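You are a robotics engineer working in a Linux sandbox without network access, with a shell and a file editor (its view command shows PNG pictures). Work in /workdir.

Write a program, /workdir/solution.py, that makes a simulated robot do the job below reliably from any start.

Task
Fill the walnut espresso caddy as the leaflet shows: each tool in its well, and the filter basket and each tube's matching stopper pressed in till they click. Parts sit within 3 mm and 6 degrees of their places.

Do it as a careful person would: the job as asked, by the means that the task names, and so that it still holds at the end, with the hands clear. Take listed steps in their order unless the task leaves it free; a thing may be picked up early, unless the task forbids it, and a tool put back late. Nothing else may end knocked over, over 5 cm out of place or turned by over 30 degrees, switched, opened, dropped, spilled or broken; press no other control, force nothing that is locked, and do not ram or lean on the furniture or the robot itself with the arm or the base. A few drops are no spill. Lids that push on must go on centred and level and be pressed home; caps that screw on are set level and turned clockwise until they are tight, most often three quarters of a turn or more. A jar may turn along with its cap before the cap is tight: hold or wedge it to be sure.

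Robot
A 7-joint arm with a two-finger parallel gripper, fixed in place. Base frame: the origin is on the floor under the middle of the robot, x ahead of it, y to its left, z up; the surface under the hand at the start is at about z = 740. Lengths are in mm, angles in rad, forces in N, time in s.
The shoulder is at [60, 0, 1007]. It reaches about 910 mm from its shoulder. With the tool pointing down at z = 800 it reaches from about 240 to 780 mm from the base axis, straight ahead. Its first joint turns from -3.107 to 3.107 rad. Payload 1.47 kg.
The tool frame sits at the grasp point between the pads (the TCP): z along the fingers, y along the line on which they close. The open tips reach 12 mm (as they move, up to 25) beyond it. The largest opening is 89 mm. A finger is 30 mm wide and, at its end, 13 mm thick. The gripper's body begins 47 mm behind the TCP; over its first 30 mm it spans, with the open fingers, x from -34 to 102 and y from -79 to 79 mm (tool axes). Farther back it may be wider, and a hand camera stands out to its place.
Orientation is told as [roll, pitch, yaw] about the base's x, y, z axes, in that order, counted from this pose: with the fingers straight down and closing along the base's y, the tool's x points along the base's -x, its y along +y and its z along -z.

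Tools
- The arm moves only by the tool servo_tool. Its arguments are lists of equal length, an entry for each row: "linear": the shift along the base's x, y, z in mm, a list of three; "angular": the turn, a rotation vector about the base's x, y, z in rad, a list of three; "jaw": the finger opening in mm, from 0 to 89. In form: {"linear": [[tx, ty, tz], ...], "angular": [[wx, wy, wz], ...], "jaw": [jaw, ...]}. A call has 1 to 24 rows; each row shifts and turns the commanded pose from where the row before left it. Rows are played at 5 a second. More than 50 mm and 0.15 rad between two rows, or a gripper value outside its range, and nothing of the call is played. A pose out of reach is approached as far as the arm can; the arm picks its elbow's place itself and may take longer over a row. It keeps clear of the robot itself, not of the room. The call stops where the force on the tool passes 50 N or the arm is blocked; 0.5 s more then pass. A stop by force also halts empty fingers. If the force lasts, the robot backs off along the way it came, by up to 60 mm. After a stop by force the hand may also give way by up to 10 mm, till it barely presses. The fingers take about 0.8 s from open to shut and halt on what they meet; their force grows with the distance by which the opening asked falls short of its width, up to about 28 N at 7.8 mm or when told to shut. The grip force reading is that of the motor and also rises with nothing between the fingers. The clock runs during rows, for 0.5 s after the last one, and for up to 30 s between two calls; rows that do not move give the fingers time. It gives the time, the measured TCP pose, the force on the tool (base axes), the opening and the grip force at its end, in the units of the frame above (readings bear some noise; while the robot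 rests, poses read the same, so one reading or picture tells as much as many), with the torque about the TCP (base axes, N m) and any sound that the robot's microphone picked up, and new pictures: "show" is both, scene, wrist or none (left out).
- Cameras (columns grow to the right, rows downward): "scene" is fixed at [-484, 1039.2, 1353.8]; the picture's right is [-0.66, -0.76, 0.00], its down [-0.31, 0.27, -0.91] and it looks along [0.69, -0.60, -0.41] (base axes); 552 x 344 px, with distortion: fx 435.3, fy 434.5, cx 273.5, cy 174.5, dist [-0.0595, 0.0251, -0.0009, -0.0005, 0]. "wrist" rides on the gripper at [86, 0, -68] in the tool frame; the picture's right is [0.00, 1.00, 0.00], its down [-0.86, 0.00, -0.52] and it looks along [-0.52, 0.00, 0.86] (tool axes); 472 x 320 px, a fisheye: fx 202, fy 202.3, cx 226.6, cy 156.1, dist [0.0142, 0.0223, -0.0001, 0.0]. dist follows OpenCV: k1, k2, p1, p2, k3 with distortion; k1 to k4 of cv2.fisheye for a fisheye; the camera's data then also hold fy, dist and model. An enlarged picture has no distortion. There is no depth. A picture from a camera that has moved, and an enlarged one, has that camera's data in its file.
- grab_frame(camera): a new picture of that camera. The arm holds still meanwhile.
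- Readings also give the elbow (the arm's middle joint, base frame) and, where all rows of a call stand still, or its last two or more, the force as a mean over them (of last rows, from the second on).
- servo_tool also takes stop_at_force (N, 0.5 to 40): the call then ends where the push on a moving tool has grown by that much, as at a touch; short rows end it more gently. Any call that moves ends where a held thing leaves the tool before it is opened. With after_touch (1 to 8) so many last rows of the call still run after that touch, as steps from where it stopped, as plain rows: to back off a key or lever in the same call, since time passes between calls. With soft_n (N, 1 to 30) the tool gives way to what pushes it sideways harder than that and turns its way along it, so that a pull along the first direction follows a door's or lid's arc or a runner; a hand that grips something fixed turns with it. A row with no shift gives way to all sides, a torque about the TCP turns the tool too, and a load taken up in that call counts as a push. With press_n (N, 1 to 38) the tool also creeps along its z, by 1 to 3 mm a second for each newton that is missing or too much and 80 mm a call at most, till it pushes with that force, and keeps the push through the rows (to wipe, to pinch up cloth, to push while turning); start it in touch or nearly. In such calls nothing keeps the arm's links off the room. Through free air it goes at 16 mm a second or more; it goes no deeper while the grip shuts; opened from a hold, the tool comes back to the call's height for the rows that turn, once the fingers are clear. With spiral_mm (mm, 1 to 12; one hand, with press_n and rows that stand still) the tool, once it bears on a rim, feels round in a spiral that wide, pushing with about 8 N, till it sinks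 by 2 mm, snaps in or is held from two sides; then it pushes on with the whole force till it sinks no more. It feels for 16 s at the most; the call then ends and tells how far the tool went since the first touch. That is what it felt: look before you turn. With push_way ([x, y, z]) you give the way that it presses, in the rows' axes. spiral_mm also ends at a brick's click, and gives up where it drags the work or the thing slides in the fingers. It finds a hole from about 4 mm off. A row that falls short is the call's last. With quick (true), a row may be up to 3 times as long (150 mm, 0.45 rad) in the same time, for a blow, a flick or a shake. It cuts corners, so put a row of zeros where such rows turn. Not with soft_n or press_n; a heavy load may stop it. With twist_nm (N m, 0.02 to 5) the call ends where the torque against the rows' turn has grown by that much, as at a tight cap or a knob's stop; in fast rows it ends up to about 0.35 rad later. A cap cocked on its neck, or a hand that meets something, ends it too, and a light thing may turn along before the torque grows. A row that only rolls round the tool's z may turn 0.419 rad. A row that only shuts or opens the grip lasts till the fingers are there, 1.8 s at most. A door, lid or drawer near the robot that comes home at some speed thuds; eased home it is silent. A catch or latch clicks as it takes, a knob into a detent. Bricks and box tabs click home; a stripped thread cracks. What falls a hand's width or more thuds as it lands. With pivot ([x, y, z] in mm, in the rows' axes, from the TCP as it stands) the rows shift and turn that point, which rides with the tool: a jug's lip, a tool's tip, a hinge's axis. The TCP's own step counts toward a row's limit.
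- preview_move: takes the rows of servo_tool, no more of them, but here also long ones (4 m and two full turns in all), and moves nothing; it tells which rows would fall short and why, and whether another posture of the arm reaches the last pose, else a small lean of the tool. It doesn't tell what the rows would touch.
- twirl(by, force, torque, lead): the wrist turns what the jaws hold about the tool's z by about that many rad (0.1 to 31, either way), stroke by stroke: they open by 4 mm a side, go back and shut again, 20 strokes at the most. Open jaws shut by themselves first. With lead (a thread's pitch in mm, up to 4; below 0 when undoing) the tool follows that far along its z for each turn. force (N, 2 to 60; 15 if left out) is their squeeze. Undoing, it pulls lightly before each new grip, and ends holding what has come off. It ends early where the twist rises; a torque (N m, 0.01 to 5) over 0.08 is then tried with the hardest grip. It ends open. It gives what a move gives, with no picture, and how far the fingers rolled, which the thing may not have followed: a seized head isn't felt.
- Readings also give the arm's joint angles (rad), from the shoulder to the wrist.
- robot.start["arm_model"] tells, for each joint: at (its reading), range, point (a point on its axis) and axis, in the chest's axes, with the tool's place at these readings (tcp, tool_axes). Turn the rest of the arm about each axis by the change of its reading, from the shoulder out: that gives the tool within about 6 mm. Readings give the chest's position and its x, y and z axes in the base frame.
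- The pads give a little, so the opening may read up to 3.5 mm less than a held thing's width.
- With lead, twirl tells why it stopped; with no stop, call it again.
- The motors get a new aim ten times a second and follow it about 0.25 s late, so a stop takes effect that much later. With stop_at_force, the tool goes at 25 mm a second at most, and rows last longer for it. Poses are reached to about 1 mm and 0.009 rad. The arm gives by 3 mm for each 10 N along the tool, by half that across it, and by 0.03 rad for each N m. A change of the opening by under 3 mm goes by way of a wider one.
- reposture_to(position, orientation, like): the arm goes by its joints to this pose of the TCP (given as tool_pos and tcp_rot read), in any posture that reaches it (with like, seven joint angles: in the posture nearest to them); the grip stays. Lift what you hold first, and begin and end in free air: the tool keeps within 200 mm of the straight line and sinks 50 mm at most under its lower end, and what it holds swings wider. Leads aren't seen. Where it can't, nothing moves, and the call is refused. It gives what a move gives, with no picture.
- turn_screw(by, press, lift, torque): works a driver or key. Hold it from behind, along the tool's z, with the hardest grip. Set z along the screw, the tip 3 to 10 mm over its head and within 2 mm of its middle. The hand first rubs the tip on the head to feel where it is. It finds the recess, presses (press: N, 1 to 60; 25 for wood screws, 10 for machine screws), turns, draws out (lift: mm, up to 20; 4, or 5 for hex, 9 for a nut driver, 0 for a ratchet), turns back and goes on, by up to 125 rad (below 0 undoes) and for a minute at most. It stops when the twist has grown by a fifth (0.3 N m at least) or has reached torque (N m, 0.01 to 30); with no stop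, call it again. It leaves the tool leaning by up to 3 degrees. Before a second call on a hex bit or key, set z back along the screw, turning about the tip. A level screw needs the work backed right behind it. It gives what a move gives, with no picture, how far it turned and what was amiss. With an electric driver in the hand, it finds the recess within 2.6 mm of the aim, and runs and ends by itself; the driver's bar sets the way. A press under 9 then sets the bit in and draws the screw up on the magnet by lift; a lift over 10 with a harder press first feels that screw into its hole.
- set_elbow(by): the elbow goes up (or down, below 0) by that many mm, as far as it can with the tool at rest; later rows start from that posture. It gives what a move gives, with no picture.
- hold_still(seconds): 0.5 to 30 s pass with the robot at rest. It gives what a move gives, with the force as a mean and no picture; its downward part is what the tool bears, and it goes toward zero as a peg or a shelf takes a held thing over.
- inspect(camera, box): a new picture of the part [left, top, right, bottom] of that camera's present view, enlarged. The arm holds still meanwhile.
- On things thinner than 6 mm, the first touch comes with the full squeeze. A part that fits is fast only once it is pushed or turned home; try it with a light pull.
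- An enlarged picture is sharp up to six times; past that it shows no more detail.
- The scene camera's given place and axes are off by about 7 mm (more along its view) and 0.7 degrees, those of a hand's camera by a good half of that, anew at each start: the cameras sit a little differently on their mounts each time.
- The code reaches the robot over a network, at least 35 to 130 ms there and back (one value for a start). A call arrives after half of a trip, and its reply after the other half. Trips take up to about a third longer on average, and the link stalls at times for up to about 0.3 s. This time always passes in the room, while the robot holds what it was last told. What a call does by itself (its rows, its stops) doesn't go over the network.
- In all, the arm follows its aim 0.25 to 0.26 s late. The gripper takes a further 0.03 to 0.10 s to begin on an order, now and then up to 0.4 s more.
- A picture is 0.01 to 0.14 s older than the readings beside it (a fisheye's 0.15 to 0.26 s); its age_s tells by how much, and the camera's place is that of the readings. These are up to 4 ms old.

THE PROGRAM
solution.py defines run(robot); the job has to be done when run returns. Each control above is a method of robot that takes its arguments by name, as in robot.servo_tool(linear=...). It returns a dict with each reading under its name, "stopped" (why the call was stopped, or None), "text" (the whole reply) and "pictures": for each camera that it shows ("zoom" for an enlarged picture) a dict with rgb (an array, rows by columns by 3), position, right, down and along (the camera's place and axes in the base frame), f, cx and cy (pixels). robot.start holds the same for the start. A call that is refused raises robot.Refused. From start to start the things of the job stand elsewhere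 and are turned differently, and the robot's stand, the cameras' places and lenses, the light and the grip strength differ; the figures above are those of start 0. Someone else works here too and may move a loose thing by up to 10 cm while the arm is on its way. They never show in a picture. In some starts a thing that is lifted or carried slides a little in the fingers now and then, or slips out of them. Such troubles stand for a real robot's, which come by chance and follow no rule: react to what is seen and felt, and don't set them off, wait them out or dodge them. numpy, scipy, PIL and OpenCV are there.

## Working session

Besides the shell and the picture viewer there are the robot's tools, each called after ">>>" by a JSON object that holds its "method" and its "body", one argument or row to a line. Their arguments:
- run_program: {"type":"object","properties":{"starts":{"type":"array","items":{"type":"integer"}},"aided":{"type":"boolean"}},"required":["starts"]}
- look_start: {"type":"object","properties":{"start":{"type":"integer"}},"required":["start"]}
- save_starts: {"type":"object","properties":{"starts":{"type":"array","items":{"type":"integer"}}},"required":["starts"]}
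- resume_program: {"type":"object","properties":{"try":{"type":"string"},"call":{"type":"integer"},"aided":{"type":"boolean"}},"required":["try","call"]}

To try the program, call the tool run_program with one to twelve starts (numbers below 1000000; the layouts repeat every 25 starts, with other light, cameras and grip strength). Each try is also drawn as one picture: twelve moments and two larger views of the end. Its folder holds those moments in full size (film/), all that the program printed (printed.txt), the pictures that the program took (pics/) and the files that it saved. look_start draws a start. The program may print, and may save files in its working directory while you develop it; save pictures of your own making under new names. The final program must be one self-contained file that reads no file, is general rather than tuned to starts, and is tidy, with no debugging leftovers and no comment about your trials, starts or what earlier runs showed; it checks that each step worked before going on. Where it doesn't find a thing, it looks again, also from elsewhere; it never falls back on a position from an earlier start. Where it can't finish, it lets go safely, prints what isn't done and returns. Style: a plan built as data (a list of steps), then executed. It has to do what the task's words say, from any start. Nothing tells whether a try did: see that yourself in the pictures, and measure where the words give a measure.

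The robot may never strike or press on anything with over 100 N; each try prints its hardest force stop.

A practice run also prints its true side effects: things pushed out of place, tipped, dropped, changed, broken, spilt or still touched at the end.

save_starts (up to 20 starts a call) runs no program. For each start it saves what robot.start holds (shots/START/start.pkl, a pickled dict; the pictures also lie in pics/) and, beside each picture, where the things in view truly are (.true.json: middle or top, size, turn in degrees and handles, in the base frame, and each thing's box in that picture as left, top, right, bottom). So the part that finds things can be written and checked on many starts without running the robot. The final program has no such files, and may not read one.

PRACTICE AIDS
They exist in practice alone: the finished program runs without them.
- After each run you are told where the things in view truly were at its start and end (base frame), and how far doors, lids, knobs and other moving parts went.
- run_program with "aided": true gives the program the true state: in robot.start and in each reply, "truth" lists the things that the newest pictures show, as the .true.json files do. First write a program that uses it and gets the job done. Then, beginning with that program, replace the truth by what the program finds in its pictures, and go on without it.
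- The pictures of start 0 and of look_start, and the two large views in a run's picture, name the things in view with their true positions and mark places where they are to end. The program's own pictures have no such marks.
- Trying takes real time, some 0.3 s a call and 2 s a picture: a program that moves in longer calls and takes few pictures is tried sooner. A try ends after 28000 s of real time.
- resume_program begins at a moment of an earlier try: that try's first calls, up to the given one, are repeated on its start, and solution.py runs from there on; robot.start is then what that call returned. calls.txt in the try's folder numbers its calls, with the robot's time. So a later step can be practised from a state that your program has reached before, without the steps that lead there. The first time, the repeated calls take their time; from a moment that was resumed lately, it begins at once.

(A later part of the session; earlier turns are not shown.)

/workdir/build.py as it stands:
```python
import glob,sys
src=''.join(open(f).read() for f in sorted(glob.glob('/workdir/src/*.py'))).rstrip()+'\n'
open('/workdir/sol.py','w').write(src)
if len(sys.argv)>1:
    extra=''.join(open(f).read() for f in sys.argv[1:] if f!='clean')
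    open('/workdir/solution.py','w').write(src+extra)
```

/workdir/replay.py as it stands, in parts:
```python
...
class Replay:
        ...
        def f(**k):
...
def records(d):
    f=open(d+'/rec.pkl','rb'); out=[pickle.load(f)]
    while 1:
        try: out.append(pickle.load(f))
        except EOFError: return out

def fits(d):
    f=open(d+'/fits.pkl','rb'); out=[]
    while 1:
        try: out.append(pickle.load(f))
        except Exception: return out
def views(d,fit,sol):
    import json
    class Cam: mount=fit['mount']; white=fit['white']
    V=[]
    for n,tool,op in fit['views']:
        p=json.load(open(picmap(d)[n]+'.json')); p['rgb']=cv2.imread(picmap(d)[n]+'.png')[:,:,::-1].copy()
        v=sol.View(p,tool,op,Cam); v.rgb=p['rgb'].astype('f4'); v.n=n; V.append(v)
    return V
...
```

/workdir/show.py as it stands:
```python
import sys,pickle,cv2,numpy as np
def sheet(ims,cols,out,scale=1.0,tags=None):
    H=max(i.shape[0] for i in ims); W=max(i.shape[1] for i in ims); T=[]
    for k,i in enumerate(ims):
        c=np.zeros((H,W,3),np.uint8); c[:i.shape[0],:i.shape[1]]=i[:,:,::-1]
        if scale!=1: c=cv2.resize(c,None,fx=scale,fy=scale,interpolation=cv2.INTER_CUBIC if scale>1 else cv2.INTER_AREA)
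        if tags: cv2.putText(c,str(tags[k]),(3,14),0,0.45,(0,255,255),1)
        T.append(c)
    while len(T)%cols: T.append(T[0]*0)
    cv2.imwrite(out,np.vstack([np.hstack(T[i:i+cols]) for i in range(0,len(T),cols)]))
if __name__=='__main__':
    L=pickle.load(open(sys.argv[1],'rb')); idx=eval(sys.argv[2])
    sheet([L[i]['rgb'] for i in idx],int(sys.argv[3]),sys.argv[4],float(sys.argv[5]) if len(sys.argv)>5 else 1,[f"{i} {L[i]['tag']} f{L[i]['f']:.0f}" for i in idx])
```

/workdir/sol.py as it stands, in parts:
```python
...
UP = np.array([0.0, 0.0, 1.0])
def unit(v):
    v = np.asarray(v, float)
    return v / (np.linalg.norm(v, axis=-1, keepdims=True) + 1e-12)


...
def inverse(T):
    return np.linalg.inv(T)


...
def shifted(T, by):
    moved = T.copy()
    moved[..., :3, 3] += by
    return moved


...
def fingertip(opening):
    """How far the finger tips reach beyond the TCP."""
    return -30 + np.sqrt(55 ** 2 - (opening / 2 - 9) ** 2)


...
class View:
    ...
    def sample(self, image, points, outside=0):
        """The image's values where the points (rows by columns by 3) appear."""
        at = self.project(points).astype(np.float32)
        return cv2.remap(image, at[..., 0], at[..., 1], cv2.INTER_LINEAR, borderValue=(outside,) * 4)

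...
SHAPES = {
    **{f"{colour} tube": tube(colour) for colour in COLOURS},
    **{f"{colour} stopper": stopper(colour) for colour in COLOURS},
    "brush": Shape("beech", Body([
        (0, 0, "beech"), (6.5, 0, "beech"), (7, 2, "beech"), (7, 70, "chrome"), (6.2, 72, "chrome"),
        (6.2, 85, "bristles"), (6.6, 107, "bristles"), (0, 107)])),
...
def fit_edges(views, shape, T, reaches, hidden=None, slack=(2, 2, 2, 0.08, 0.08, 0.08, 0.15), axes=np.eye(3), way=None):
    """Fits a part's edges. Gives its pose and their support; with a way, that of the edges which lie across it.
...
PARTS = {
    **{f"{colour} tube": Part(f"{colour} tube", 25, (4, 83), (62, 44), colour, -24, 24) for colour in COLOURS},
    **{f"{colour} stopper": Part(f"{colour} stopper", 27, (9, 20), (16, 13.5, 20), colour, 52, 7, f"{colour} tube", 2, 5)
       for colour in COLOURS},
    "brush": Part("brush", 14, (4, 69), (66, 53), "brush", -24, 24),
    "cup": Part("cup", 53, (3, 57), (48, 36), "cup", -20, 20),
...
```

>>> {"method": "run_program", "body": {
  "starts": [245,250,253,254,255,261,263,264],
  "aided": true
}}

```text
start 245: the program ran to its end; ended at 2084 s after 1137 calls; force stops 0; side effects: ec cup on the floor; picture: runs/016_start245/film.png
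truly, at the start (base frame, mm): yellow bean tube middle [367.0, 685.0, 752.0], turned -47.0 degrees; red bean tube middle [273.0, 458.0, 794.0], turned 4.0 degrees; teal bean tube middle [671.0, 111.0, 794.0], turned -152.0 degrees; basket brush middle [554.0, 349.0, 806.0], turned -45.0 degrees; black dosing cup middle [162.0, 604.0, 775.0], turned -35.0 degrees; shot glass middle [160.0, 373.0, 780.0], turned 151.0 degrees; shot glass middle [667.0, 272.0, 780.0], turned 66.0 degrees; coffee tamper middle [503.0, 536.0, 760.0], turned 107.0 degrees; copper coffee leveller middle [94.0, 535.0, 764.0], turned 172.0 degrees; portafilter middle [523.0, -1.0, 763.0], turned -31.0 degrees; yellow tube stopper middle [156.0, 476.0, 762.0], turned 32.0 degrees; red tube stopper middle [380.0, 566.0, 762.0], turned -46.0 degrees; teal tube stopper middle [334.0, 483.0, 762.0], turned -87.0 degrees; filter basket middle [702.0, 200.0, 765.0], turned 122.0 degrees
truly, at the end (base frame, mm): yellow bean tube middle [389.0, 340.0, 800.0], turned -177.0 degrees; red bean tube middle [333.0, 396.0, 800.0], turned 152.0 degrees; teal bean tube middle [362.0, 369.0, 800.0], turned -163.0 degrees; basket brush middle [413.0, 310.0, 812.0], turned -63.0 degrees; shot glass middle [520.0, 203.0, 794.0], turned -99.0 degrees; shot glass middle [486.0, 238.0, 794.0], turned 75.0 degrees; coffee tamper middle [284.0, 333.0, 807.0], turned -165.0 degrees; copper coffee leveller middle [333.0, 284.0, 787.0], turned -40.0 degrees; portafilter middle [418.0, 200.0, 789.0], turned -46.0 degrees; yellow tube stopper middle [389.0, 340.0, 845.0], turned 163.0 degrees; red tube stopper middle [333.0, 396.0, 845.0], turned 45.0 degrees; teal tube stopper middle [362.0, 369.0, 845.0], turned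 -65.0 degrees; filter basket middle [455.0, 161.0, 792.0], turned -151.0 degrees; walnut espresso caddy middle [397.0, 270.0, 774.0], turned -45.0 degrees; espresso caddy board middle [441.0, 313.0, 756.0], turned -45.0 degrees
red tube: dropped for a test
teal tube: dropped for a test
brush: dropped for a test
seat brush: it is not to be seen
cup: dropped for a test
seat cup: it is not to be seen
inner glass: dropped for a test
outer glass: dropped for a test
tamper: dropped for a test
seat brush: it is not to be seen
seat cup: it is not to be seen
Not done: seat brush, seat cup.

start 250: the program ran to its end; ended at 1749 s after 905 calls; force stops 0; side effects: none; picture: runs/016_start250/film.png
truly, at the start (base frame, mm): yellow bean tube middle [173.0, 447.0, 794.0], turned -52.0 degrees; red bean tube middle [595.0, 197.0, 794.0], turned -5.0 degrees; teal bean tube middle [660.0, 346.0, 752.0], turned 134.0 degrees; basket brush middle [554.0, 278.0, 806.0], turned -45.0 degrees; black dosing cup middle [226.0, 339.0, 781.0], turned 5.0 degrees; shot glass middle [267.0, 531.0, 780.0], turned 178.0 degrees; shot glass middle [554.0, -88.0, 780.0], turned 137.0 degrees; coffee tamper middle [75.0, 457.0, 782.0], turned 102.0 degrees; copper coffee leveller middle [357.0, 433.0, 769.0], turned -33.0 degrees; portafilter middle [712.0, 72.0, 766.0], turned -179.0 degrees; yellow tube stopper middle [160.0, 553.0, 750.0], turned 159.0 degrees; red tube stopper middle [250.0, 610.0, 750.0], turned -23.0 degrees; teal tube stopper middle [460.0, 428.0, 762.0], turned 50.0 degrees; filter basket middle [554.0, 2.0, 765.0], turned -45.0 degrees; walnut espresso caddy middle [397.0, 199.0, 774.0], turned -45.0 degrees
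truly, at the end (base frame, mm): yellow bean tube middle [390.0, 270.0, 800.0], turned -68.0 degrees; red bean tube middle [333.0, 326.0, 800.0], turned -179.0 degrees; teal bean tube middle [361.0, 298.0, 800.0], turned 86.0 degrees; basket brush middle [413.0, 239.0, 812.0], turned 140.0 degrees; black dosing cup middle [446.0, 207.0, 791.0], turned -165.0 degrees; shot glass middle [485.0, 167.0, 794.0], turned -7.0 degrees; shot glass middle [520.0, 132.0, 794.0], turned -96.0 degrees; coffee tamper middle [285.0, 263.0, 807.0], turned 12.0 degrees; copper coffee leveller middle [333.0, 213.0, 787.0], turned -63.0 degrees; portafilter middle [418.0, 129.0, 789.0], turned -45.0 degrees; yellow tube stopper middle [390.0, 270.0, 845.0], turned -33.0 degrees; red tube stopper middle [333.0, 326.0, 845.0], turned -148.0 degrees; teal tube stopper middle [361.0, 298.0, 845.0], turned -28.0 degrees; filter basket middle [455.0, 91.0, 792.0], turned -105.0 degrees; walnut espresso caddy middle [397.0, 199.0, 774.0], turned -45.0 degrees; espresso caddy board middle [441.0, 243.0, 756.0], turned -45.0 degrees
red tube: dropped for a test
inner glass: dropped for a test
outer glass: dropped for a test
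leveller: dropped for a test
The caddy is filled.

start 253: the program ran to its end; ended at 1802 s after 1003 calls; force stops 0; side effects: none; picture: runs/016_start253/film.png
truly, at the start (base frame, mm): yellow bean tube middle [521.0, 539.0, 752.0], turned -45.0 degrees; red bean tube middle [664.0, 161.0, 794.0], turned -51.0 degrees; teal bean tube middle [348.0, 464.0, 794.0], turned -174.0 degrees; basket brush middle [660.0, 243.0, 806.0], turned -45.0 degrees; black dosing cup middle [285.0, 510.0, 776.0], turned 55.0 degrees; shot glass middle [358.0, 594.0, 773.0], turned 65.0 degrees; shot glass middle [763.0, 300.0, 761.0], turned 133.0 degrees; coffee tamper middle [190.0, 439.0, 777.0], turned 109.0 degrees; copper coffee leveller middle [388.0, 380.0, 769.0], turned 49.0 degrees; portafilter middle [835.0, 30.0, 766.0], turned -70.0 degrees; yellow tube stopper middle [432.0, 544.0, 762.0], turned 29.0 degrees; red tube stopper middle [238.0, 249.0, 753.0], turned -44.0 degrees; teal tube stopper middle [242.0, 328.0, 762.0], turned 173.0 degrees; filter basket middle [639.0, -66.0, 765.0], turned 59.0 degrees; walnut espresso caddy middle [503.0, 164.0, 774.0], turned -45.0 degrees; espresso caddy board middle [547.0, 207.0, 756.0], turned -45.0 degrees
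truly, at the end (base frame, mm): yellow bean tube middle [495.0, 234.0, 800.0], turned 37.0 degrees; red bean tube middle [439.0, 291.0, 800.0], turned 42.0 degrees; teal bean tube middle [468.0, 262.0, 800.0], turned -20.0 degrees; basket brush middle [519.0, 204.0, 812.0], turned 55.0 degrees; black dosing cup middle [552.0, 171.0, 791.0], turned -110.0 degrees; shot glass middle [626.0, 97.0, 794.0], turned 39.0 degrees; shot glass middle [592.0, 132.0, 794.0], turned 49.0 degrees; coffee tamper middle [391.0, 227.0, 807.0], turned 60.0 degrees; copper coffee leveller middle [438.0, 179.0, 787.0], turned -17.0 degrees; portafilter middle [524.0, 94.0, 789.0], turned -45.0 degrees; yellow tube stopper middle [495.0, 234.0, 845.0], turned 2.0 degrees; red tube stopper middle [439.0, 291.0, 845.0], turned 2.0 degrees; teal tube stopper middle [242.0, 328.0, 762.0], turned 173.0 degrees; filter basket middle [562.0, 56.0, 792.0], turned 92.0 degrees; walnut espresso caddy middle [503.0, 164.0, 774.0], turned -45.0 degrees; espresso caddy board middle [547.0, 207.0, 756.0], turned -45.0 degrees
teal tube: dropped for a test
seat teal tube: it is not to be seen
seat teal stopper: the teal tube is not in place
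press teal stopper: it is not in its seat
inner glass: dropped for a test
outer glass: dropped for a test
portafilter: dropped for a test
seat teal tube: it is not to be seen
seat teal stopper: the teal tube is not in place
press teal stopper: it is not in its seat
Not done: seat teal tube, seat teal stopper, press teal stopper.

start 254: the program ran to its end; ended at 1552 s after 824 calls; force stops 0; side effects: none; picture: runs/016_start254/film.png
truly, at the start (base frame, mm): yellow bean tube middle [577.0, 317.0, 794.0], turned 19.0 degrees; red bean tube middle [515.0, 477.0, 752.0], turned 136.0 degrees; teal bean tube middle [671.0, 276.0, 782.0], turned -160.0 degrees; basket brush middle [624.0, 207.0, 806.0], turned -45.0 degrees; black dosing cup middle [441.0, 368.0, 781.0], turned 46.0 degrees; shot glass middle [386.0, 468.0, 780.0], turned -140.0 degrees; shot glass middle [795.0, 33.0, 780.0], turned 62.0 degrees; coffee tamper middle [263.0, 219.0, 789.0], turned -117.0 degrees; copper coffee leveller middle [354.0, 547.0, 769.0], turned -36.0 degrees; portafilter middle [718.0, -20.0, 769.0], turned -45.0 degrees; yellow tube stopper middle [505.0, 399.0, 762.0], turned 143.0 degrees; red tube stopper middle [264.0, 491.0, 750.0], turned -65.0 degrees; teal tube stopper middle [272.0, 430.0, 762.0], turned -177.0 degrees; filter basket middle [653.0, -93.0, 765.0], turned -68.0 degrees; walnut espresso caddy middle [468.0, 128.0, 774.0], turned -45.0 degrees; espresso caddy board middle [511.0, 172.0, 756.0], turned -45.0 degrees
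truly, at the end (base frame, mm): yellow bean tube middle [460.0, 198.0, 800.0], turned -39.0 degrees; red bean tube middle [403.0, 255.0, 800.0], turned -104.0 degrees; teal bean tube middle [432.0, 227.0, 800.0], turned -67.0 degrees; basket brush middle [484.0, 169.0, 812.0], turned -91.0 degrees; black dosing cup middle [517.0, 135.0, 791.0], turned 77.0 degrees; shot glass middle [590.0, 61.0, 794.0], turned 99.0 degrees; shot glass middle [555.0, 96.0, 794.0], turned -116.0 degrees; coffee tamper middle [355.0, 191.0, 807.0], turned 83.0 degrees; copper coffee leveller middle [403.0, 142.0, 787.0], turned -81.0 degrees; portafilter middle [489.0, 58.0, 789.0], turned -46.0 degrees; yellow tube stopper middle [460.0, 198.0, 845.0], turned 61.0 degrees; red tube stopper middle [403.0, 255.0, 845.0], turned 82.0 degrees; teal tube stopper middle [432.0, 227.0, 845.0], turned 5.0 degrees; filter basket middle [526.0, 20.0, 792.0], turned -23.0 degrees; walnut espresso caddy middle [468.0, 128.0, 774.0], turned -45.0 degrees; espresso caddy board middle [511.0, 172.0, 756.0], turned -45.0 degrees
red tube: dropped for a test
teal tube: dropped for a test
inner glass: dropped for a test
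outer glass: dropped for a test
leveller: dropped for a test
The caddy is filled.

start 255: the program ran to its end; ended at 1391 s after 814 calls; force stops 0; side effects: none; picture: runs/016_start255/film.png
truly, at the start (base frame, mm): yellow bean tube middle [420.0, -478.0, 794.0], turned 85.0 degrees; red bean tube middle [365.0, -79.0, 794.0], turned -178.0 degrees; teal bean tube middle [495.0, -270.0, 794.0], turned -164.0 degrees; basket brush middle [538.0, -345.0, 806.0], turned -90.0 degrees; black dosing cup middle [256.0, 29.0, 776.0], turned 113.0 degrees; shot glass middle [505.0, 115.0, 768.0], turned -131.0 degrees; shot glass middle [548.0, -468.0, 780.0], turned -135.0 degrees; coffee tamper middle [452.0, 20.0, 789.0], turned 140.0 degrees; copper coffee leveller middle [261.0, -83.0, 766.0], turned -91.0 degrees; portafilter middle [409.0, -603.0, 766.0], turned -90.0 degrees; yellow tube stopper middle [604.0, -93.0, 753.0], turned 99.0 degrees; red tube stopper middle [381.0, 7.0, 762.0], turned 126.0 degrees; teal tube stopper middle [375.0, 101.0, 752.0], turned 170.0 degrees; filter basket middle [310.0, -622.0, 765.0], turned -61.0 degrees
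truly, at the end (base frame, mm): yellow bean tube middle [416.0, -235.0, 800.0], turned -95.0 degrees; red bean tube middle [416.0, -155.0, 800.0], turned 108.0 degrees; teal bean tube middle [415.0, -195.0, 800.0], turned -106.0 degrees; basket brush middle [411.0, -273.0, 812.0], turned 102.0 degrees; black dosing cup middle [201.0, 24.0, 72.0], turned 91.0 degrees; shot glass middle [411.0, -423.0, 794.0], turned 51.0 degrees; shot glass middle [411.0, -375.0, 794.0], turned -18.0 degrees; coffee tamper middle [336.0, -166.0, 807.0], turned -92.0 degrees; copper coffee leveller middle [336.0, -234.0, 787.0], turned -172.0 degrees; portafilter middle [336.0, -355.0, 789.0], turned -89.0 degrees; yellow tube stopper middle [416.0, -234.0, 853.0], turned 153.0 degrees; red tube stopper middle [416.0, -155.0, 845.0], turned -171.0 degrees; teal tube stopper middle [415.0, -195.0, 845.0], turned -8.0 degrees; filter basket middle [337.0, -408.0, 792.0], turned 96.0 degrees; walnut espresso caddy middle [371.0, -290.0, 774.0], turned -90.0 degrees; espresso caddy board middle [433.0, -290.0, 756.0], turned -90.0 degrees
teal tube: dropped for a test
yellow stopper: the held thing left the tool; the commanded pose is now the measured one
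yellow stopper: there is no place to take it to
press yellow stopper: stopped in row 2: the force on the tool changed by as much as was asked; the commanded pose now lies on the row's line, as far along as the tool got
cup: it slipped out of the fingers
seat cup: it is not to be seen
press yellow stopper: stopped in row 2: the force on the tool changed by as much as was asked; the commanded pose now lies on the row's line, as far along as the tool got
seat cup: it is not to be seen
Not done: press yellow stopper, seat cup.

start 261: the program ran to its end; ended at 2422 s after 1502 calls; force stops 0; side effects: ec tamper on the floor; picture: runs/016_start261/film.png
truly, at the start (base frame, mm): yellow bean tube middle [226.0, 346.0, 782.0], turned -108.0 degrees; red bean tube middle [690.0, 246.0, 794.0], turned -125.0 degrees; teal bean tube middle [321.0, 248.0, 782.0], turned 172.0 degrees; basket brush middle [624.0, 349.0, 806.0], turned -45.0 degrees; black dosing cup middle [297.0, 677.0, 769.0], turned -73.0 degrees; shot glass middle [295.0, 425.0, 780.0], turned -45.0 degrees; shot glass middle [742.0, 298.0, 780.0], turned -97.0 degrees; coffee tamper middle [443.0, 596.0, 789.0], turned 174.0 degrees; copper coffee leveller middle [211.0, 500.0, 769.0], turned 0.0 degrees; portafilter middle [763.0, 92.0, 766.0], turned -22.0 degrees; yellow tube stopper middle [409.0, 516.0, 762.0], turned 171.0 degrees; red tube stopper middle [521.0, 499.0, 762.0], turned -165.0 degrees; teal tube stopper middle [313.0, 531.0, 762.0], turned 161.0 degrees; filter basket middle [678.0, 6.0, 765.0], turned -55.0 degrees; walnut espresso caddy middle [468.0, 270.0, 774.0], turned -45.0 degrees
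truly, at the end (base frame, mm): yellow bean tube middle [460.0, 340.0, 800.0], turned 61.0 degrees; red bean tube middle [403.0, 397.0, 800.0], turned -174.0 degrees; teal bean tube middle [432.0, 368.0, 800.0], turned -93.0 degrees; basket brush middle [484.0, 309.0, 812.0], turned -15.0 degrees; black dosing cup middle [517.0, 278.0, 791.0], turned -166.0 degrees; shot glass middle [590.0, 204.0, 794.0], turned -136.0 degrees; shot glass middle [556.0, 238.0, 794.0], turned 45.0 degrees; copper coffee leveller middle [402.0, 284.0, 787.0], turned -41.0 degrees; portafilter middle [489.0, 199.0, 789.0], turned -45.0 degrees; yellow tube stopper middle [460.0, 340.0, 845.0], turned -132.0 degrees; red tube stopper middle [403.0, 397.0, 845.0], turned -161.0 degrees; teal tube stopper middle [313.0, 531.0, 762.0], turned 161.0 degrees; filter basket middle [569.0, 119.0, 780.0], turned -44.0 degrees; walnut espresso caddy middle [468.0, 270.0, 774.0], turned -45.0 degrees; espresso caddy board middle [511.0, 313.0, 756.0], turned -45.0 degrees
red tube: dropped for a test
teal tube: dropped for a test
seat teal tube: it is not to be seen
yellow tube: dropped for a test
seat teal stopper: the teal tube is not in place
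press teal stopper: it is not in its seat
yellow stopper: the fingers did not shut on it
yellow stopper: dropped for a test
cup: dropped for a test
tamper: dropped for a test
seat tamper: it is not to be seen
leveller: dropped for a test
basket: dropped for a test
seat basket: it is not to be seen
press basket: it is not in its seat
seat teal tube: it is not to be seen
seat teal stopper: the teal tube is not in place
press teal stopper: it is not in its seat
seat tamper: it is not to be seen
seat basket: it is not to be seen
press basket: it is not in its seat
Not done: seat teal tube, seat teal stopper, press teal stopper, seat tamper, seat basket, press basket.

start 263: the program ran to its end; ended at 1356 s after 794 calls; force stops 0; side effects: none; picture: runs/016_start263/film.png
truly, at the start (base frame, mm): yellow bean tube middle [489.0, -101.0, 794.0], turned 23.0 degrees; red bean tube middle [518.0, 30.0, 794.0], turned -107.0 degrees; teal bean tube middle [462.0, 98.0, 794.0], turned -60.0 degrees; basket brush middle [538.0, -295.0, 806.0], turned -90.0 degrees; black dosing cup middle [284.0, -7.0, 781.0], turned 42.0 degrees; shot glass middle [592.0, -221.0, 780.0], turned 64.0 degrees; shot glass middle [552.0, -530.0, 780.0], turned 85.0 degrees; coffee tamper middle [433.0, -10.0, 789.0], turned -90.0 degrees; copper coffee leveller middle [357.0, 101.0, 769.0], turned -49.0 degrees; portafilter middle [413.0, -578.0, 766.0], turned -81.0 degrees; yellow tube stopper middle [357.0, -14.0, 762.0], turned -131.0 degrees; red tube stopper middle [520.0, 169.0, 750.0], turned 13.0 degrees; teal tube stopper middle [590.0, 60.0, 762.0], turned 88.0 degrees; filter basket middle [286.0, -538.0, 765.0], turned -144.0 degrees; walnut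 espresso caddy middle [371.0, -240.0, 774.0], turned -90.0 degrees; espresso caddy board middle [433.0, -240.0, 756.0], turned -90.0 degrees
truly, at the end (base frame, mm): yellow bean tube middle [416.0, -185.0, 800.0], turned 5.0 degrees; red bean tube middle [416.0, -105.0, 800.0], turned -126.0 degrees; teal bean tube middle [416.0, -146.0, 800.0], turned -154.0 degrees; basket brush middle [411.0, -223.0, 812.0], turned -68.0 degrees; black dosing cup middle [412.0, -269.0, 791.0], turned -15.0 degrees; shot glass middle [411.0, -375.0, 794.0], turned -87.0 degrees; shot glass middle [411.0, -325.0, 794.0], turned -142.0 degrees; coffee tamper middle [337.0, -116.0, 807.0], turned -48.0 degrees; copper coffee leveller middle [336.0, -183.0, 787.0], turned -26.0 degrees; portafilter middle [337.0, -305.0, 789.0], turned -91.0 degrees; yellow tube stopper middle [416.0, -185.0, 845.0], turned -46.0 degrees; red tube stopper middle [416.0, -105.0, 845.0], turned 28.0 degrees; teal tube stopper middle [590.0, 60.0, 762.0], turned 88.0 degrees; filter basket middle [336.0, -358.0, 792.0], turned 36.0 degrees; walnut espresso caddy middle [371.0, -240.0, 774.0], turned -90.0 degrees; espresso caddy board middle [433.0, -240.0, 756.0], turned -90.0 degrees
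teal tube: dropped for a test
seat teal tube: it is not to be seen
yellow tube: dropped for a test
seat teal stopper: the teal tube is not in place
press teal stopper: it is not in its seat
tamper: dropped for a test
seat teal tube: it is not to be seen
seat teal stopper: the teal tube is not in place
press teal stopper: it is not in its seat
Not done: seat teal tube, seat teal stopper, press teal stopper.

start 264: the program ran to its end; ended at 1443 s after 764 calls; force stops 0; side effects: none; picture: runs/016_start264/film.png
truly, at the start (base frame, mm): yellow bean tube middle [615.0, -256.0, 782.0], turned 116.0 degrees; red bean tube middle [590.0, -26.0, 794.0], turned -22.0 degrees; teal bean tube middle [650.0, -182.0, 753.0], turned 91.0 degrees; basket brush middle [538.0, -195.0, 806.0], turned -90.0 degrees; black dosing cup middle [470.0, 192.0, 781.0], turned 52.0 degrees; shot glass middle [276.0, 237.0, 780.0], turned 91.0 degrees; shot glass middle [366.0, -479.0, 780.0], turned 115.0 degrees; coffee tamper middle [578.0, 51.0, 789.0], turned 177.0 degrees; copper coffee leveller middle [361.0, 212.0, 769.0], turned -157.0 degrees; portafilter middle [512.0, -467.0, 766.0], turned -4.0 degrees; yellow tube stopper middle [586.0, 156.0, 762.0], turned -60.0 degrees; red tube stopper middle [389.0, 283.0, 750.0], turned 110.0 degrees; teal tube stopper middle [532.0, 277.0, 750.0], turned -103.0 degrees; filter basket middle [306.0, -356.0, 765.0], turned 34.0 degrees; walnut espresso caddy middle [371.0, -140.0, 774.0], turned -90.0 degrees; espresso caddy board middle [433.0, -140.0, 756.0], turned -90.0 degrees
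truly, at the end (base frame, mm): yellow bean tube middle [416.0, -86.0, 800.0], turned -156.0 degrees; red bean tube middle [416.0, -5.0, 800.0], turned 59.0 degrees; teal bean tube middle [416.0, -45.0, 800.0], turned 120.0 degrees; basket brush middle [411.0, -123.0, 812.0], turned 108.0 degrees; black dosing cup middle [411.0, -169.0, 791.0], turned 17.0 degrees; shot glass middle [411.0, -274.0, 794.0], turned 34.0 degrees; shot glass middle [411.0, -225.0, 794.0], turned -5.0 degrees; coffee tamper middle [337.0, -16.0, 807.0], turned 143.0 degrees; copper coffee leveller middle [337.0, -84.0, 787.0], turned 63.0 degrees; portafilter middle [337.0, -205.0, 789.0], turned -91.0 degrees; yellow tube stopper middle [416.0, -86.0, 845.0], turned 147.0 degrees; red tube stopper middle [416.0, -5.0, 845.0], turned -41.0 degrees; teal tube stopper middle [416.0, -45.0, 845.0], turned 87.0 degrees; filter basket middle [336.0, -258.0, 792.0], turned -54.0 degrees; walnut espresso caddy middle [371.0, -140.0, 774.0], turned -90.0 degrees; espresso caddy board middle [433.0, -140.0, 756.0], turned -90.0 degrees
teal tube: dropped for a test
yellow tube: dropped for a test
brush: dropped for a test
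tamper: dropped for a test
portafilter: the held thing left the tool; the commanded pose is now the measured one
The caddy is filled.
```

```bash
cd /workdir; grep -h DROP runs/016_*/trace.txt | cut -c16-80 | awk '{printf "%s; ",$0}'; echo; grep -A42 "SEATED teal stopper" runs/016_start255/trace.txt | cut -c1-4,15-135;  grep -B8 -A6 "TROUBLE it slipped" runs/016_start255/trace.txt | cut -c1-4,15-135
```

```text
DROP red tube u1.00 [-135.3   44.4   22. ] t0.1; DROP teal tube u0.18 [228.4 101.1  85.5] t0.1; DROP brush u1.00 [-17.4  39.3  93. ] t0.2; DROP cup u0.00 [-394.7   70.9   91.6] t17.7; DROP inner glass u0.00 [189.  193.1  -0.4] t0.1; DROP outer glass u1.00 [134.2  39.8  89.1] t0.0; DROP tamper u1.00 [-238.1   97.6   38. ] t90.1; DROP red tube u0.66 [-54.9  96.4  99.8] t0.1; DROP inner glass u0.89 [51.9 66.2 78. ] t0.2; DROP outer glass u0.18 [284.5 -60.6  59.2] t0.1; DROP leveller u0.34 [-133.1   85.6   98.9] t0.5; DROP teal tube u1.00 [-95.2  45.   81. ] t0.2; DROP inner glass u0.76 [-202.7  210.3   24.7] t97.8; DROP outer glass u1.00 [133.3  41.1  60.9] t0.2; DROP portafilter u0.00 [379.8 116.3  87. ] t5.5; DROP red tube u0.10 [-209.5  216.9   60.7] t91.5; DROP teal tube u0.36 [-10.9 195.2 100.2] t0.3; DROP inner glass u0.86 [117.5  68.5  66.1] t0.6; DROP outer glass u0.00 [-297.7  182.8   59. ] t0.0; DROP leveller u0.39 [-211.2  156.1  109.3] t0.0; DROP teal tube u0.13 [-29.7 115.8  82.9] t0.1; DROP red tube u0.29 [ 74.6 143.2  99. ] t0.2; DROP teal tube u1.00 [-95.4  45.2  80.6] t0.1; DROP yellow tube u0.58 [-141.   -12.6   83.8] t0.2; DROP yellow stopper u0.00 [-284.6  153.6   56.7] t0.1; DROP cup u0.40 [-206.1  164.1  106.7] t3.8; DROP tamper u1.00 [-124.   -35.2   90.1] t0.1; DROP leveller u0.00 [-343.4  -17.5   91.2] t0.1; DROP basket u0.74 [172.6 -23.5  61.5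] t0.3; DROP teal tube u1.00 [-95.2  45.2  81.2] t0.2; DROP yellow tube u0.47 [-97.7  86.5  26.7] t0.5; DROP tamper u0.36 [-184.    32.    95.6] t0.4; DROP teal tube u0.44 [162.2 241.5  77.6] t89.6; DROP yellow tube u0.25 [ 68.1 205.4  99.1] t0.2; DROP brush u0.92 [-10.9  51.   95.7] t0.2; DROP tamper u0.00 [-191.   206.8   85.3] t0.1; 
 257 SEATED teal stopper
 265   seek yellow stopper 2 [-197.5  222.8  -31.4] t70.8 c0.98 e0.81 | next 15 c0.78 e0.36
 265   plan b50 tilt 24 tight 1.1 [-18.6   0.   29.1]
 271   recheck yellow stopper 1 c0.93 e0.76 [-0.7 -0.8  0.1] t0.8
 276    held c e0.76 dmid [-0. -0.  0.] drot [ 0.  0. -0.] w 27.0
 278    STOP reposture_to the held thing left the tool; the commanded pose is now the measured one
 278    HEARD thud
 278 TROUBLE the held thing left the tool; the commanded pose is now the measured one
 280   release [-93.7 140.6 -24.5] t35.2
 289   seek yellow stopper 2 [-92.7 145.6 -16.7] t42.2 c-0.97 e0.16 | next 8 c-0.97 e0.09
 289   seek yellow stopper 2 [-177.8  257.5  -47.5] t4.5 c0.90 e0.73 | next 28 c0.96 e0.72
 297   seek yellow stopper 2 [-177.3  258.4  -19.8] t179.9 c0.97 e0.75 | next 28 c0.97 e0.70
 297 TROUBLE there is no place to take it to
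 305   seek yellow stopper 2 [-177.3  258.4  -48.2] t0.6 c0.97 e0.71 | next 28 c0.97 e0.75
 305   plan b0 tilt 0 tight 1.2 [ 0.   0.  33.3]
 310   recheck yellow stopper 1 c0.94 e0.51 [-0.9 -0.8  3.3] t2.4
 315    held c e0.36 dmid [ 0. -0. -0.] drot [-0. -0.  0.] w 26.7
 320    held c e0.34 dmid [-0. -0.  0.] drot [-0. -0. -0.] w 26.7
 320    caddy 1 [-0.8 -0.4  0. ] yaw -0.03 sup 0.83 z 781.3
 322    insert True [-0.   0.   0.8] tilt 0 F [ 0.9  0.1 -0.5]
 323   release [-55.  45.  52.] t0.0
 332    caddy 2 [ 0.7  0.4 -0. ] yaw -0.02 sup 0.81 z 781.3
 332   recheck yellow stopper 2 c0.27 e0.61 [ 0.2 -0.2  2.8] t0.2
 332 SEATED yellow stopper
 335 TROUBLE stopped in row 2: the force on the tool changed by as much as was asked; the commanded pose now lies on the row'
 344   seek brush 2 [ 55.1 166.7 -29.4] t0.1 c0.37 e0.71 | next 146 c-0.02 e0.67
 344   plan b0 tilt 0 tight 0.2 [ 0.  0. 66.]
 348   recheck brush 1 c0.39 e0.68 [ 0.1 -0.4  0.6] t0.3
 353    held c e0.74 dmid [0. 0. 0.] drot [0. 0. 0.] w 13.9
 358    held c e0.39 dmid [-0.   0.  18.1] drot [-0.  0.  0.] w 13.9
 363    held c e0.38 dmid [-0.  -0.   3.4] drot [-0.  0.  0.] w 13.9
 363    caddy 1 [ 0.2 -0.4 -0. ] yaw -0.06 sup 0.84 z 781.3
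 366    insert True [ -0.2  -0.1 -16.8] tilt 0 F [ 0.3 -0.7  0.4]
 367   release [-17.  40. -24.] t0.0
 376    caddy 2 [-0.2  0.1  0. ] yaw 0.06 sup 0.81 z 781.3
 376   recheck brush 2 c-0.18 e0.64 [-0.3 -0.1  1.3] t0.5
 376 SEATED brush
 384   seek cup 2 [-319.5 -104.8  -31.9] t21.7 c0.60 e0.73 | next 58 c0.22 e0.68
 384   plan b40 tilt 18 tight 0.2 [-6.5  0.  43.8]
 389   recheck cup 1 c0.51 e0.76 [-2.3  0.1 -1.3] t0.7
 394 TROUBLE it slipped out of the fingers
 395   release [-319.1 -105.   -32.1] t22.0
 404   seek cup 2 [-343.7 -175.6  -11.9] t83.3 c0.07 e0.22 | next 11 c0.06 e0.22
 366    insert True [ -0.2  -0.1 -16.8] tilt 0 F [ 0.3 -0.7  0.4]
 367   release [-17.  40. -24.] t0.0
 376    caddy 2 [-0.2  0.1  0. ] yaw 0.06 sup 0.81 z 781.3
 376   recheck brush 2 c-0.18 e0.64 [-0.3 -0.1  1.3] t0.5
 376 SEATED brush
 384   seek cup 2 [-319.5 -104.8  -31.9] t21.7 c0.60 e0.73 | next 58 c0.22 e0.68
 384   plan b40 tilt 18 tight 0.2 [-6.5  0.  43.8]
 389   recheck cup 1 c0.51 e0.76 [-2.3  0.1 -1.3] t0.7
 394 TROUBLE it slipped out of the fingers
 395   release [-319.1 -105.   -32.1] t22.0
 404   seek cup 2 [-343.7 -175.6  -11.9] t83.3 c0.07 e0.22 | next 11 c0.06 e0.22
 404   seek cup 2 [-222.9 -236.9  -12.7] t94.1 c0.20 e0.29 | next 59 c0.16 e0.27
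 412   seek cup 2 [-203.  -209.7  -17.7] t65.6 c0.06 e0.19 | next 60 c0.05 e0.17
 412   seek cup 2 [-227.1 -259.4   -1.7] t101.2 c-0.04 e0.48 | next 9 c-0.03 e0.39
 420   seek cup 2 [-226.6 -257.6    1.5] t104.0 c-0.01 e0.50 | next 11 c0.03 e0.45
```

```bash
cd /workdir && cat > o8.py <<'E'
from replay import *
import sol
S={}
for d in sorted(glob.glob('runs/01[56]_*')):
    R=records(d); F=[f for f in fits(d) if f['kind']=='caddy']
    if len(F)<10: continue
    z=F[1]['T'][2,3]
    for i,r in enumerate(R):
        if i and r[0]=='servo_tool' and r[1].get('stop_at_force',0)>=20:
            j=r[1]['jaw'][0]; top=z+(73 if j<10 else 23); q=r[2]
            S.setdefault(j,[]).append((q['tool_pos'][2]-sol.fingertip(j)-top,q['wrist_force'][2],'snap' in str(q.get('heard')),bool(q['stopped'])))
for j,v in S.items():
    v=np.array(v,float); print(j,len(v),'dz',np.percentile(v[:,0],[0,10,50,90,100]).round(1),'F',np.percentile(v[:,1],[0,50,100]).round(),'snap',v[:,2].mean(),'stopped',v[:,3].mean())
E
python3 o8.py; python3 m1.py "[(255,[353,358,363,297,315]),(235,[312]),(261,[$(grep -A3 'DROP basket' runs/016_start261/trace.txt | awk '/seek/{print $1-3","$1; exit}')])]" 4; grep -A12 'DROP basket' runs/016_start261/trace.txt | cut -c1-4,15-135
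```

```text
46.0 18 dz [-0.5 -0.2  0.4  1.1  1.5] F [ 2. 16. 18.] snap 1.0 stopped 0.2777777777777778
 818 DROP basket u0.74 [172.6 -23.5  61.5] t0.3
 821 TROUBLE dropped for a test
 823   release [172.6 -23.5   0.1] t0.3
 832   seek basket 2 [197.  -35.2  -5.7] t82.8 c0.52 e0.22 | next 8 c0.23 e0.25
 832   seek basket 2 [197.8 -36.1  -3.9] t83.1 c0.49 e0.27 | next 9 c0.14 e0.25
 840   seek basket 2 [195.9 -31.4  -5.3] t81.2 c0.47 e0.23 | next 29 c0.46 e0.23
 840   seek basket 2 [194.  -38.6  -7.4] t77.8 c0.30 e0.30 | next 9 c0.22 e0.24
 848   seek basket 2 [197.5 -32.8  -7.1] t82.9 c0.53 e0.24 | next 36 c0.24 e0.24
 848   seek basket 2 [196.8 -35.4  -5.7] t82.4 c0.53 e0.27 | next 7 c0.26 e0.29
 884   recheck teal stopper 12 c0.94 e0.61 [-0.1 -0.2 -0.9] t6.5
 884   seek teal tube 12 [-175.5  441.4  -38.6] t14.4 c-0.00 e0.00 | next 126 c0.00 e0.00
 884   seek tamper 12 [-139.9  329.6  -11.8] t104.6 c-0.24 e0.49 | next 10 c-0.15 e0.34
 884   seek basket 12 [191.8 -23.9  25.3] t90.4 c0.32 e0.22 | next 27 c0.24 e0.17
```

View /workdir/v/a.png

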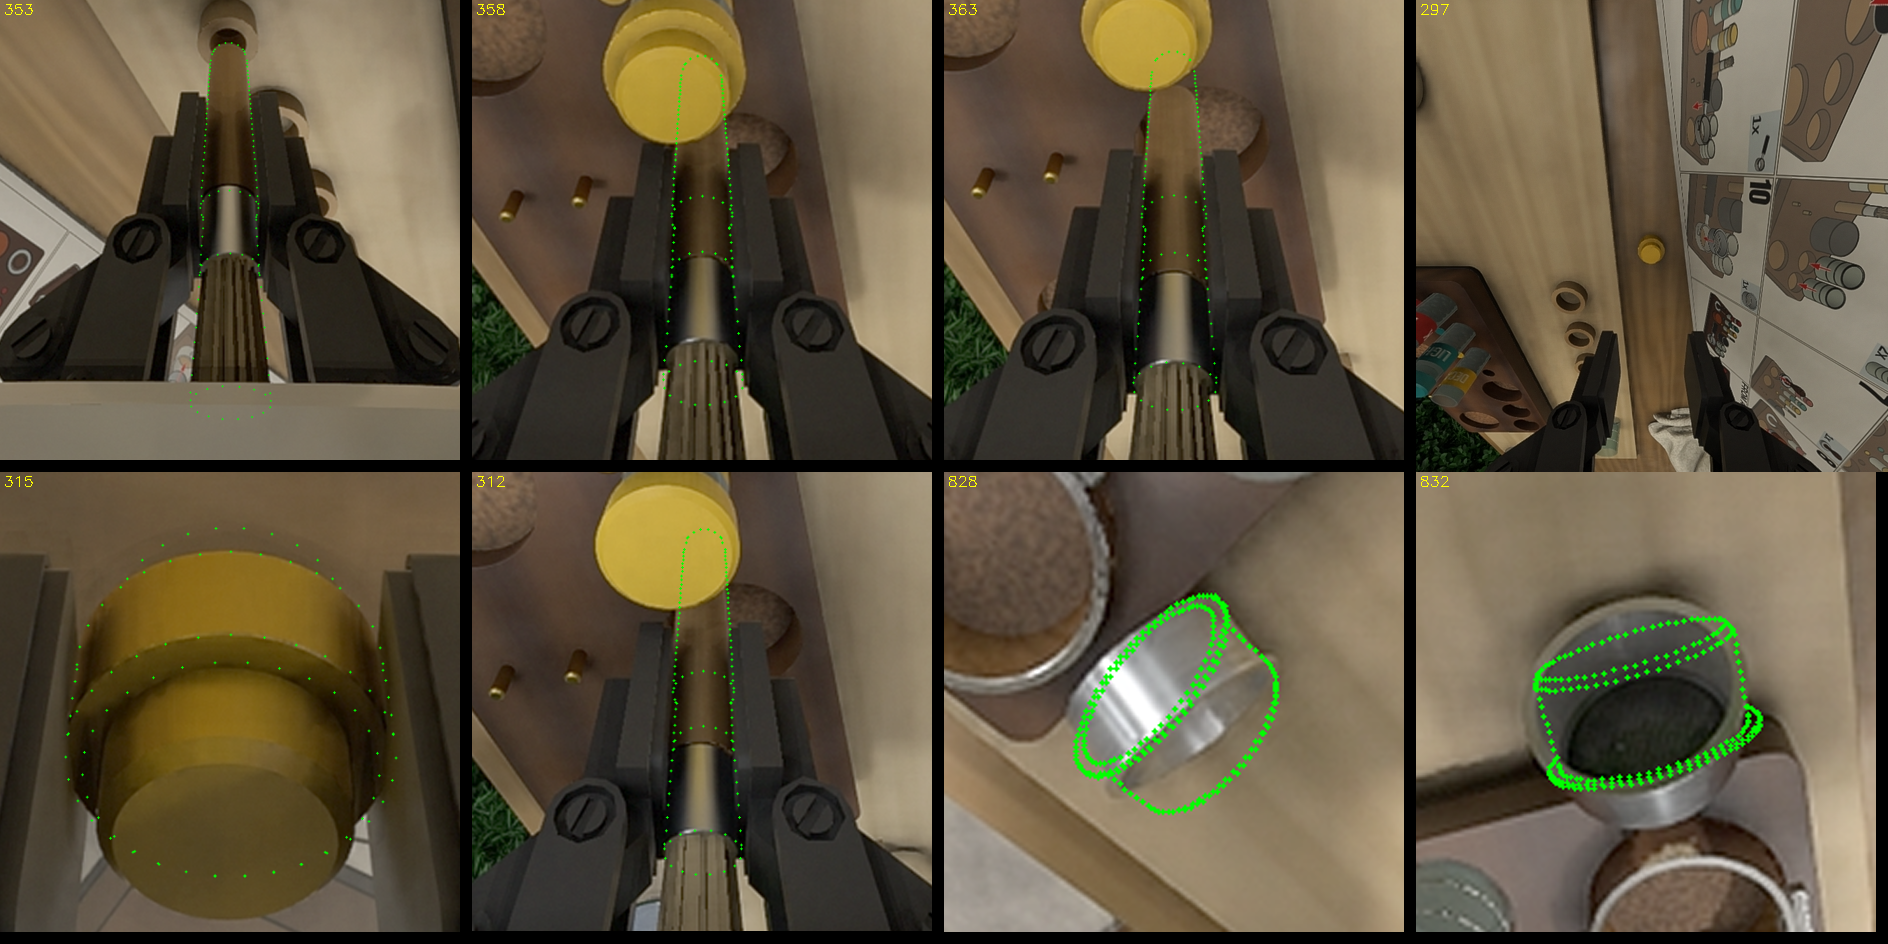

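```bash
cd /workdir && python3 build.py && cat > o9.py <<'E'
from sol import *
import sol
from replay import *
from m1 import draw
from show import sheet
def held(d,name=None):
    for f in fits(d):
        if f['kind']=='held' and name in (None,f['name']): yield f,views(d,f,sol)[0]
def scan(view,part,hold,slides):
    across = view.tool[:3, 1]; level = unit(np.cross(across, UP)); axes = np.c_[level, across, np.cross(level, across)]
    expected=view.tool @ inverse(hold); out=[]
    for slide in slides:
        T,s=fit_edges([view], part.shape, shifted(expected,-axes[:,2]*slide), (2.5, 1.5, 1.2), None, (0.5 + 0.05 * slide, 0.25, 1, 0.007, 0.012, 0.007, 0.4), axes, axes[:, 2]); out.append(s)
    return np.array(out)
if __name__=='__main__':
    np.set_printoptions(precision=2,linewidth=200,suppress=True); ims=[]
    for s in (255,235,226,227):
        d=glob.glob(f'runs/*_start{s}')[-1]
        for f,v in list(held(d,'brush'))[:2]:
            print(s,v.n,scan(v,PARTS['brush'],f['extra'],range(0,31,3)))
            T=v.tool@inverse(f['extra']); sh=SHAPES['brush']
            z=np.arange(-5,100,0.25); side=unit(np.cross(np.cross(T[:3,2],v.eye-T[:3,3]),T[:3,2])); acr=np.cross(T[:3,2],side)
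            a=np.linspace(-1.2,1.2,60); P=T[:3,3]+z[:,None,None]*T[:3,2]+6.8*(np.cos(a)[:,None]*side+np.sin(a)[:,None]*acr)
            im=np.clip(255*(v.sample(v.rgb,P)/255)**.7,0,255).astype('u1')
            for k in range(0,100,10): im[(k+5)*4,:8]=(0,255,0)
            ims.append(im[::-1].copy())
    sheet(ims,8,'v/a.png',2)
E
python3 o9.py
```

```text
255 353 [0.74 0.67 0.41 0.42 0.27 0.36 0.42 0.4  0.39 0.3  0.29]
255 358 [0.48 0.45 0.3  0.3  0.39 0.51 0.49 0.38 0.38 0.36 0.36]
235 307 [0.45 0.58 0.42 0.3  0.29 0.3  0.43 0.37 0.35 0.33 0.3 ]
235 312 [0.46 0.12 0.21 0.27 0.28 0.31 0.3  0.39 0.4  0.39 0.35]
226 281 [0.56 0.64 0.27 0.29 0.32 0.31 0.37 0.33 0.25 0.28 0.33]
226 286 [0.51 0.54 0.18 0.18 0.23 0.24 0.36 0.31 0.34 0.32 0.24]
227 289 [0.65 0.67 0.33 0.32 0.32 0.47 0.33 0.46 0.26 0.19 0.27]
227 294 [0.61 0.41 0.25 0.31 0.28 0.34 0.34 0.33 0.45 0.41 0.24]
```

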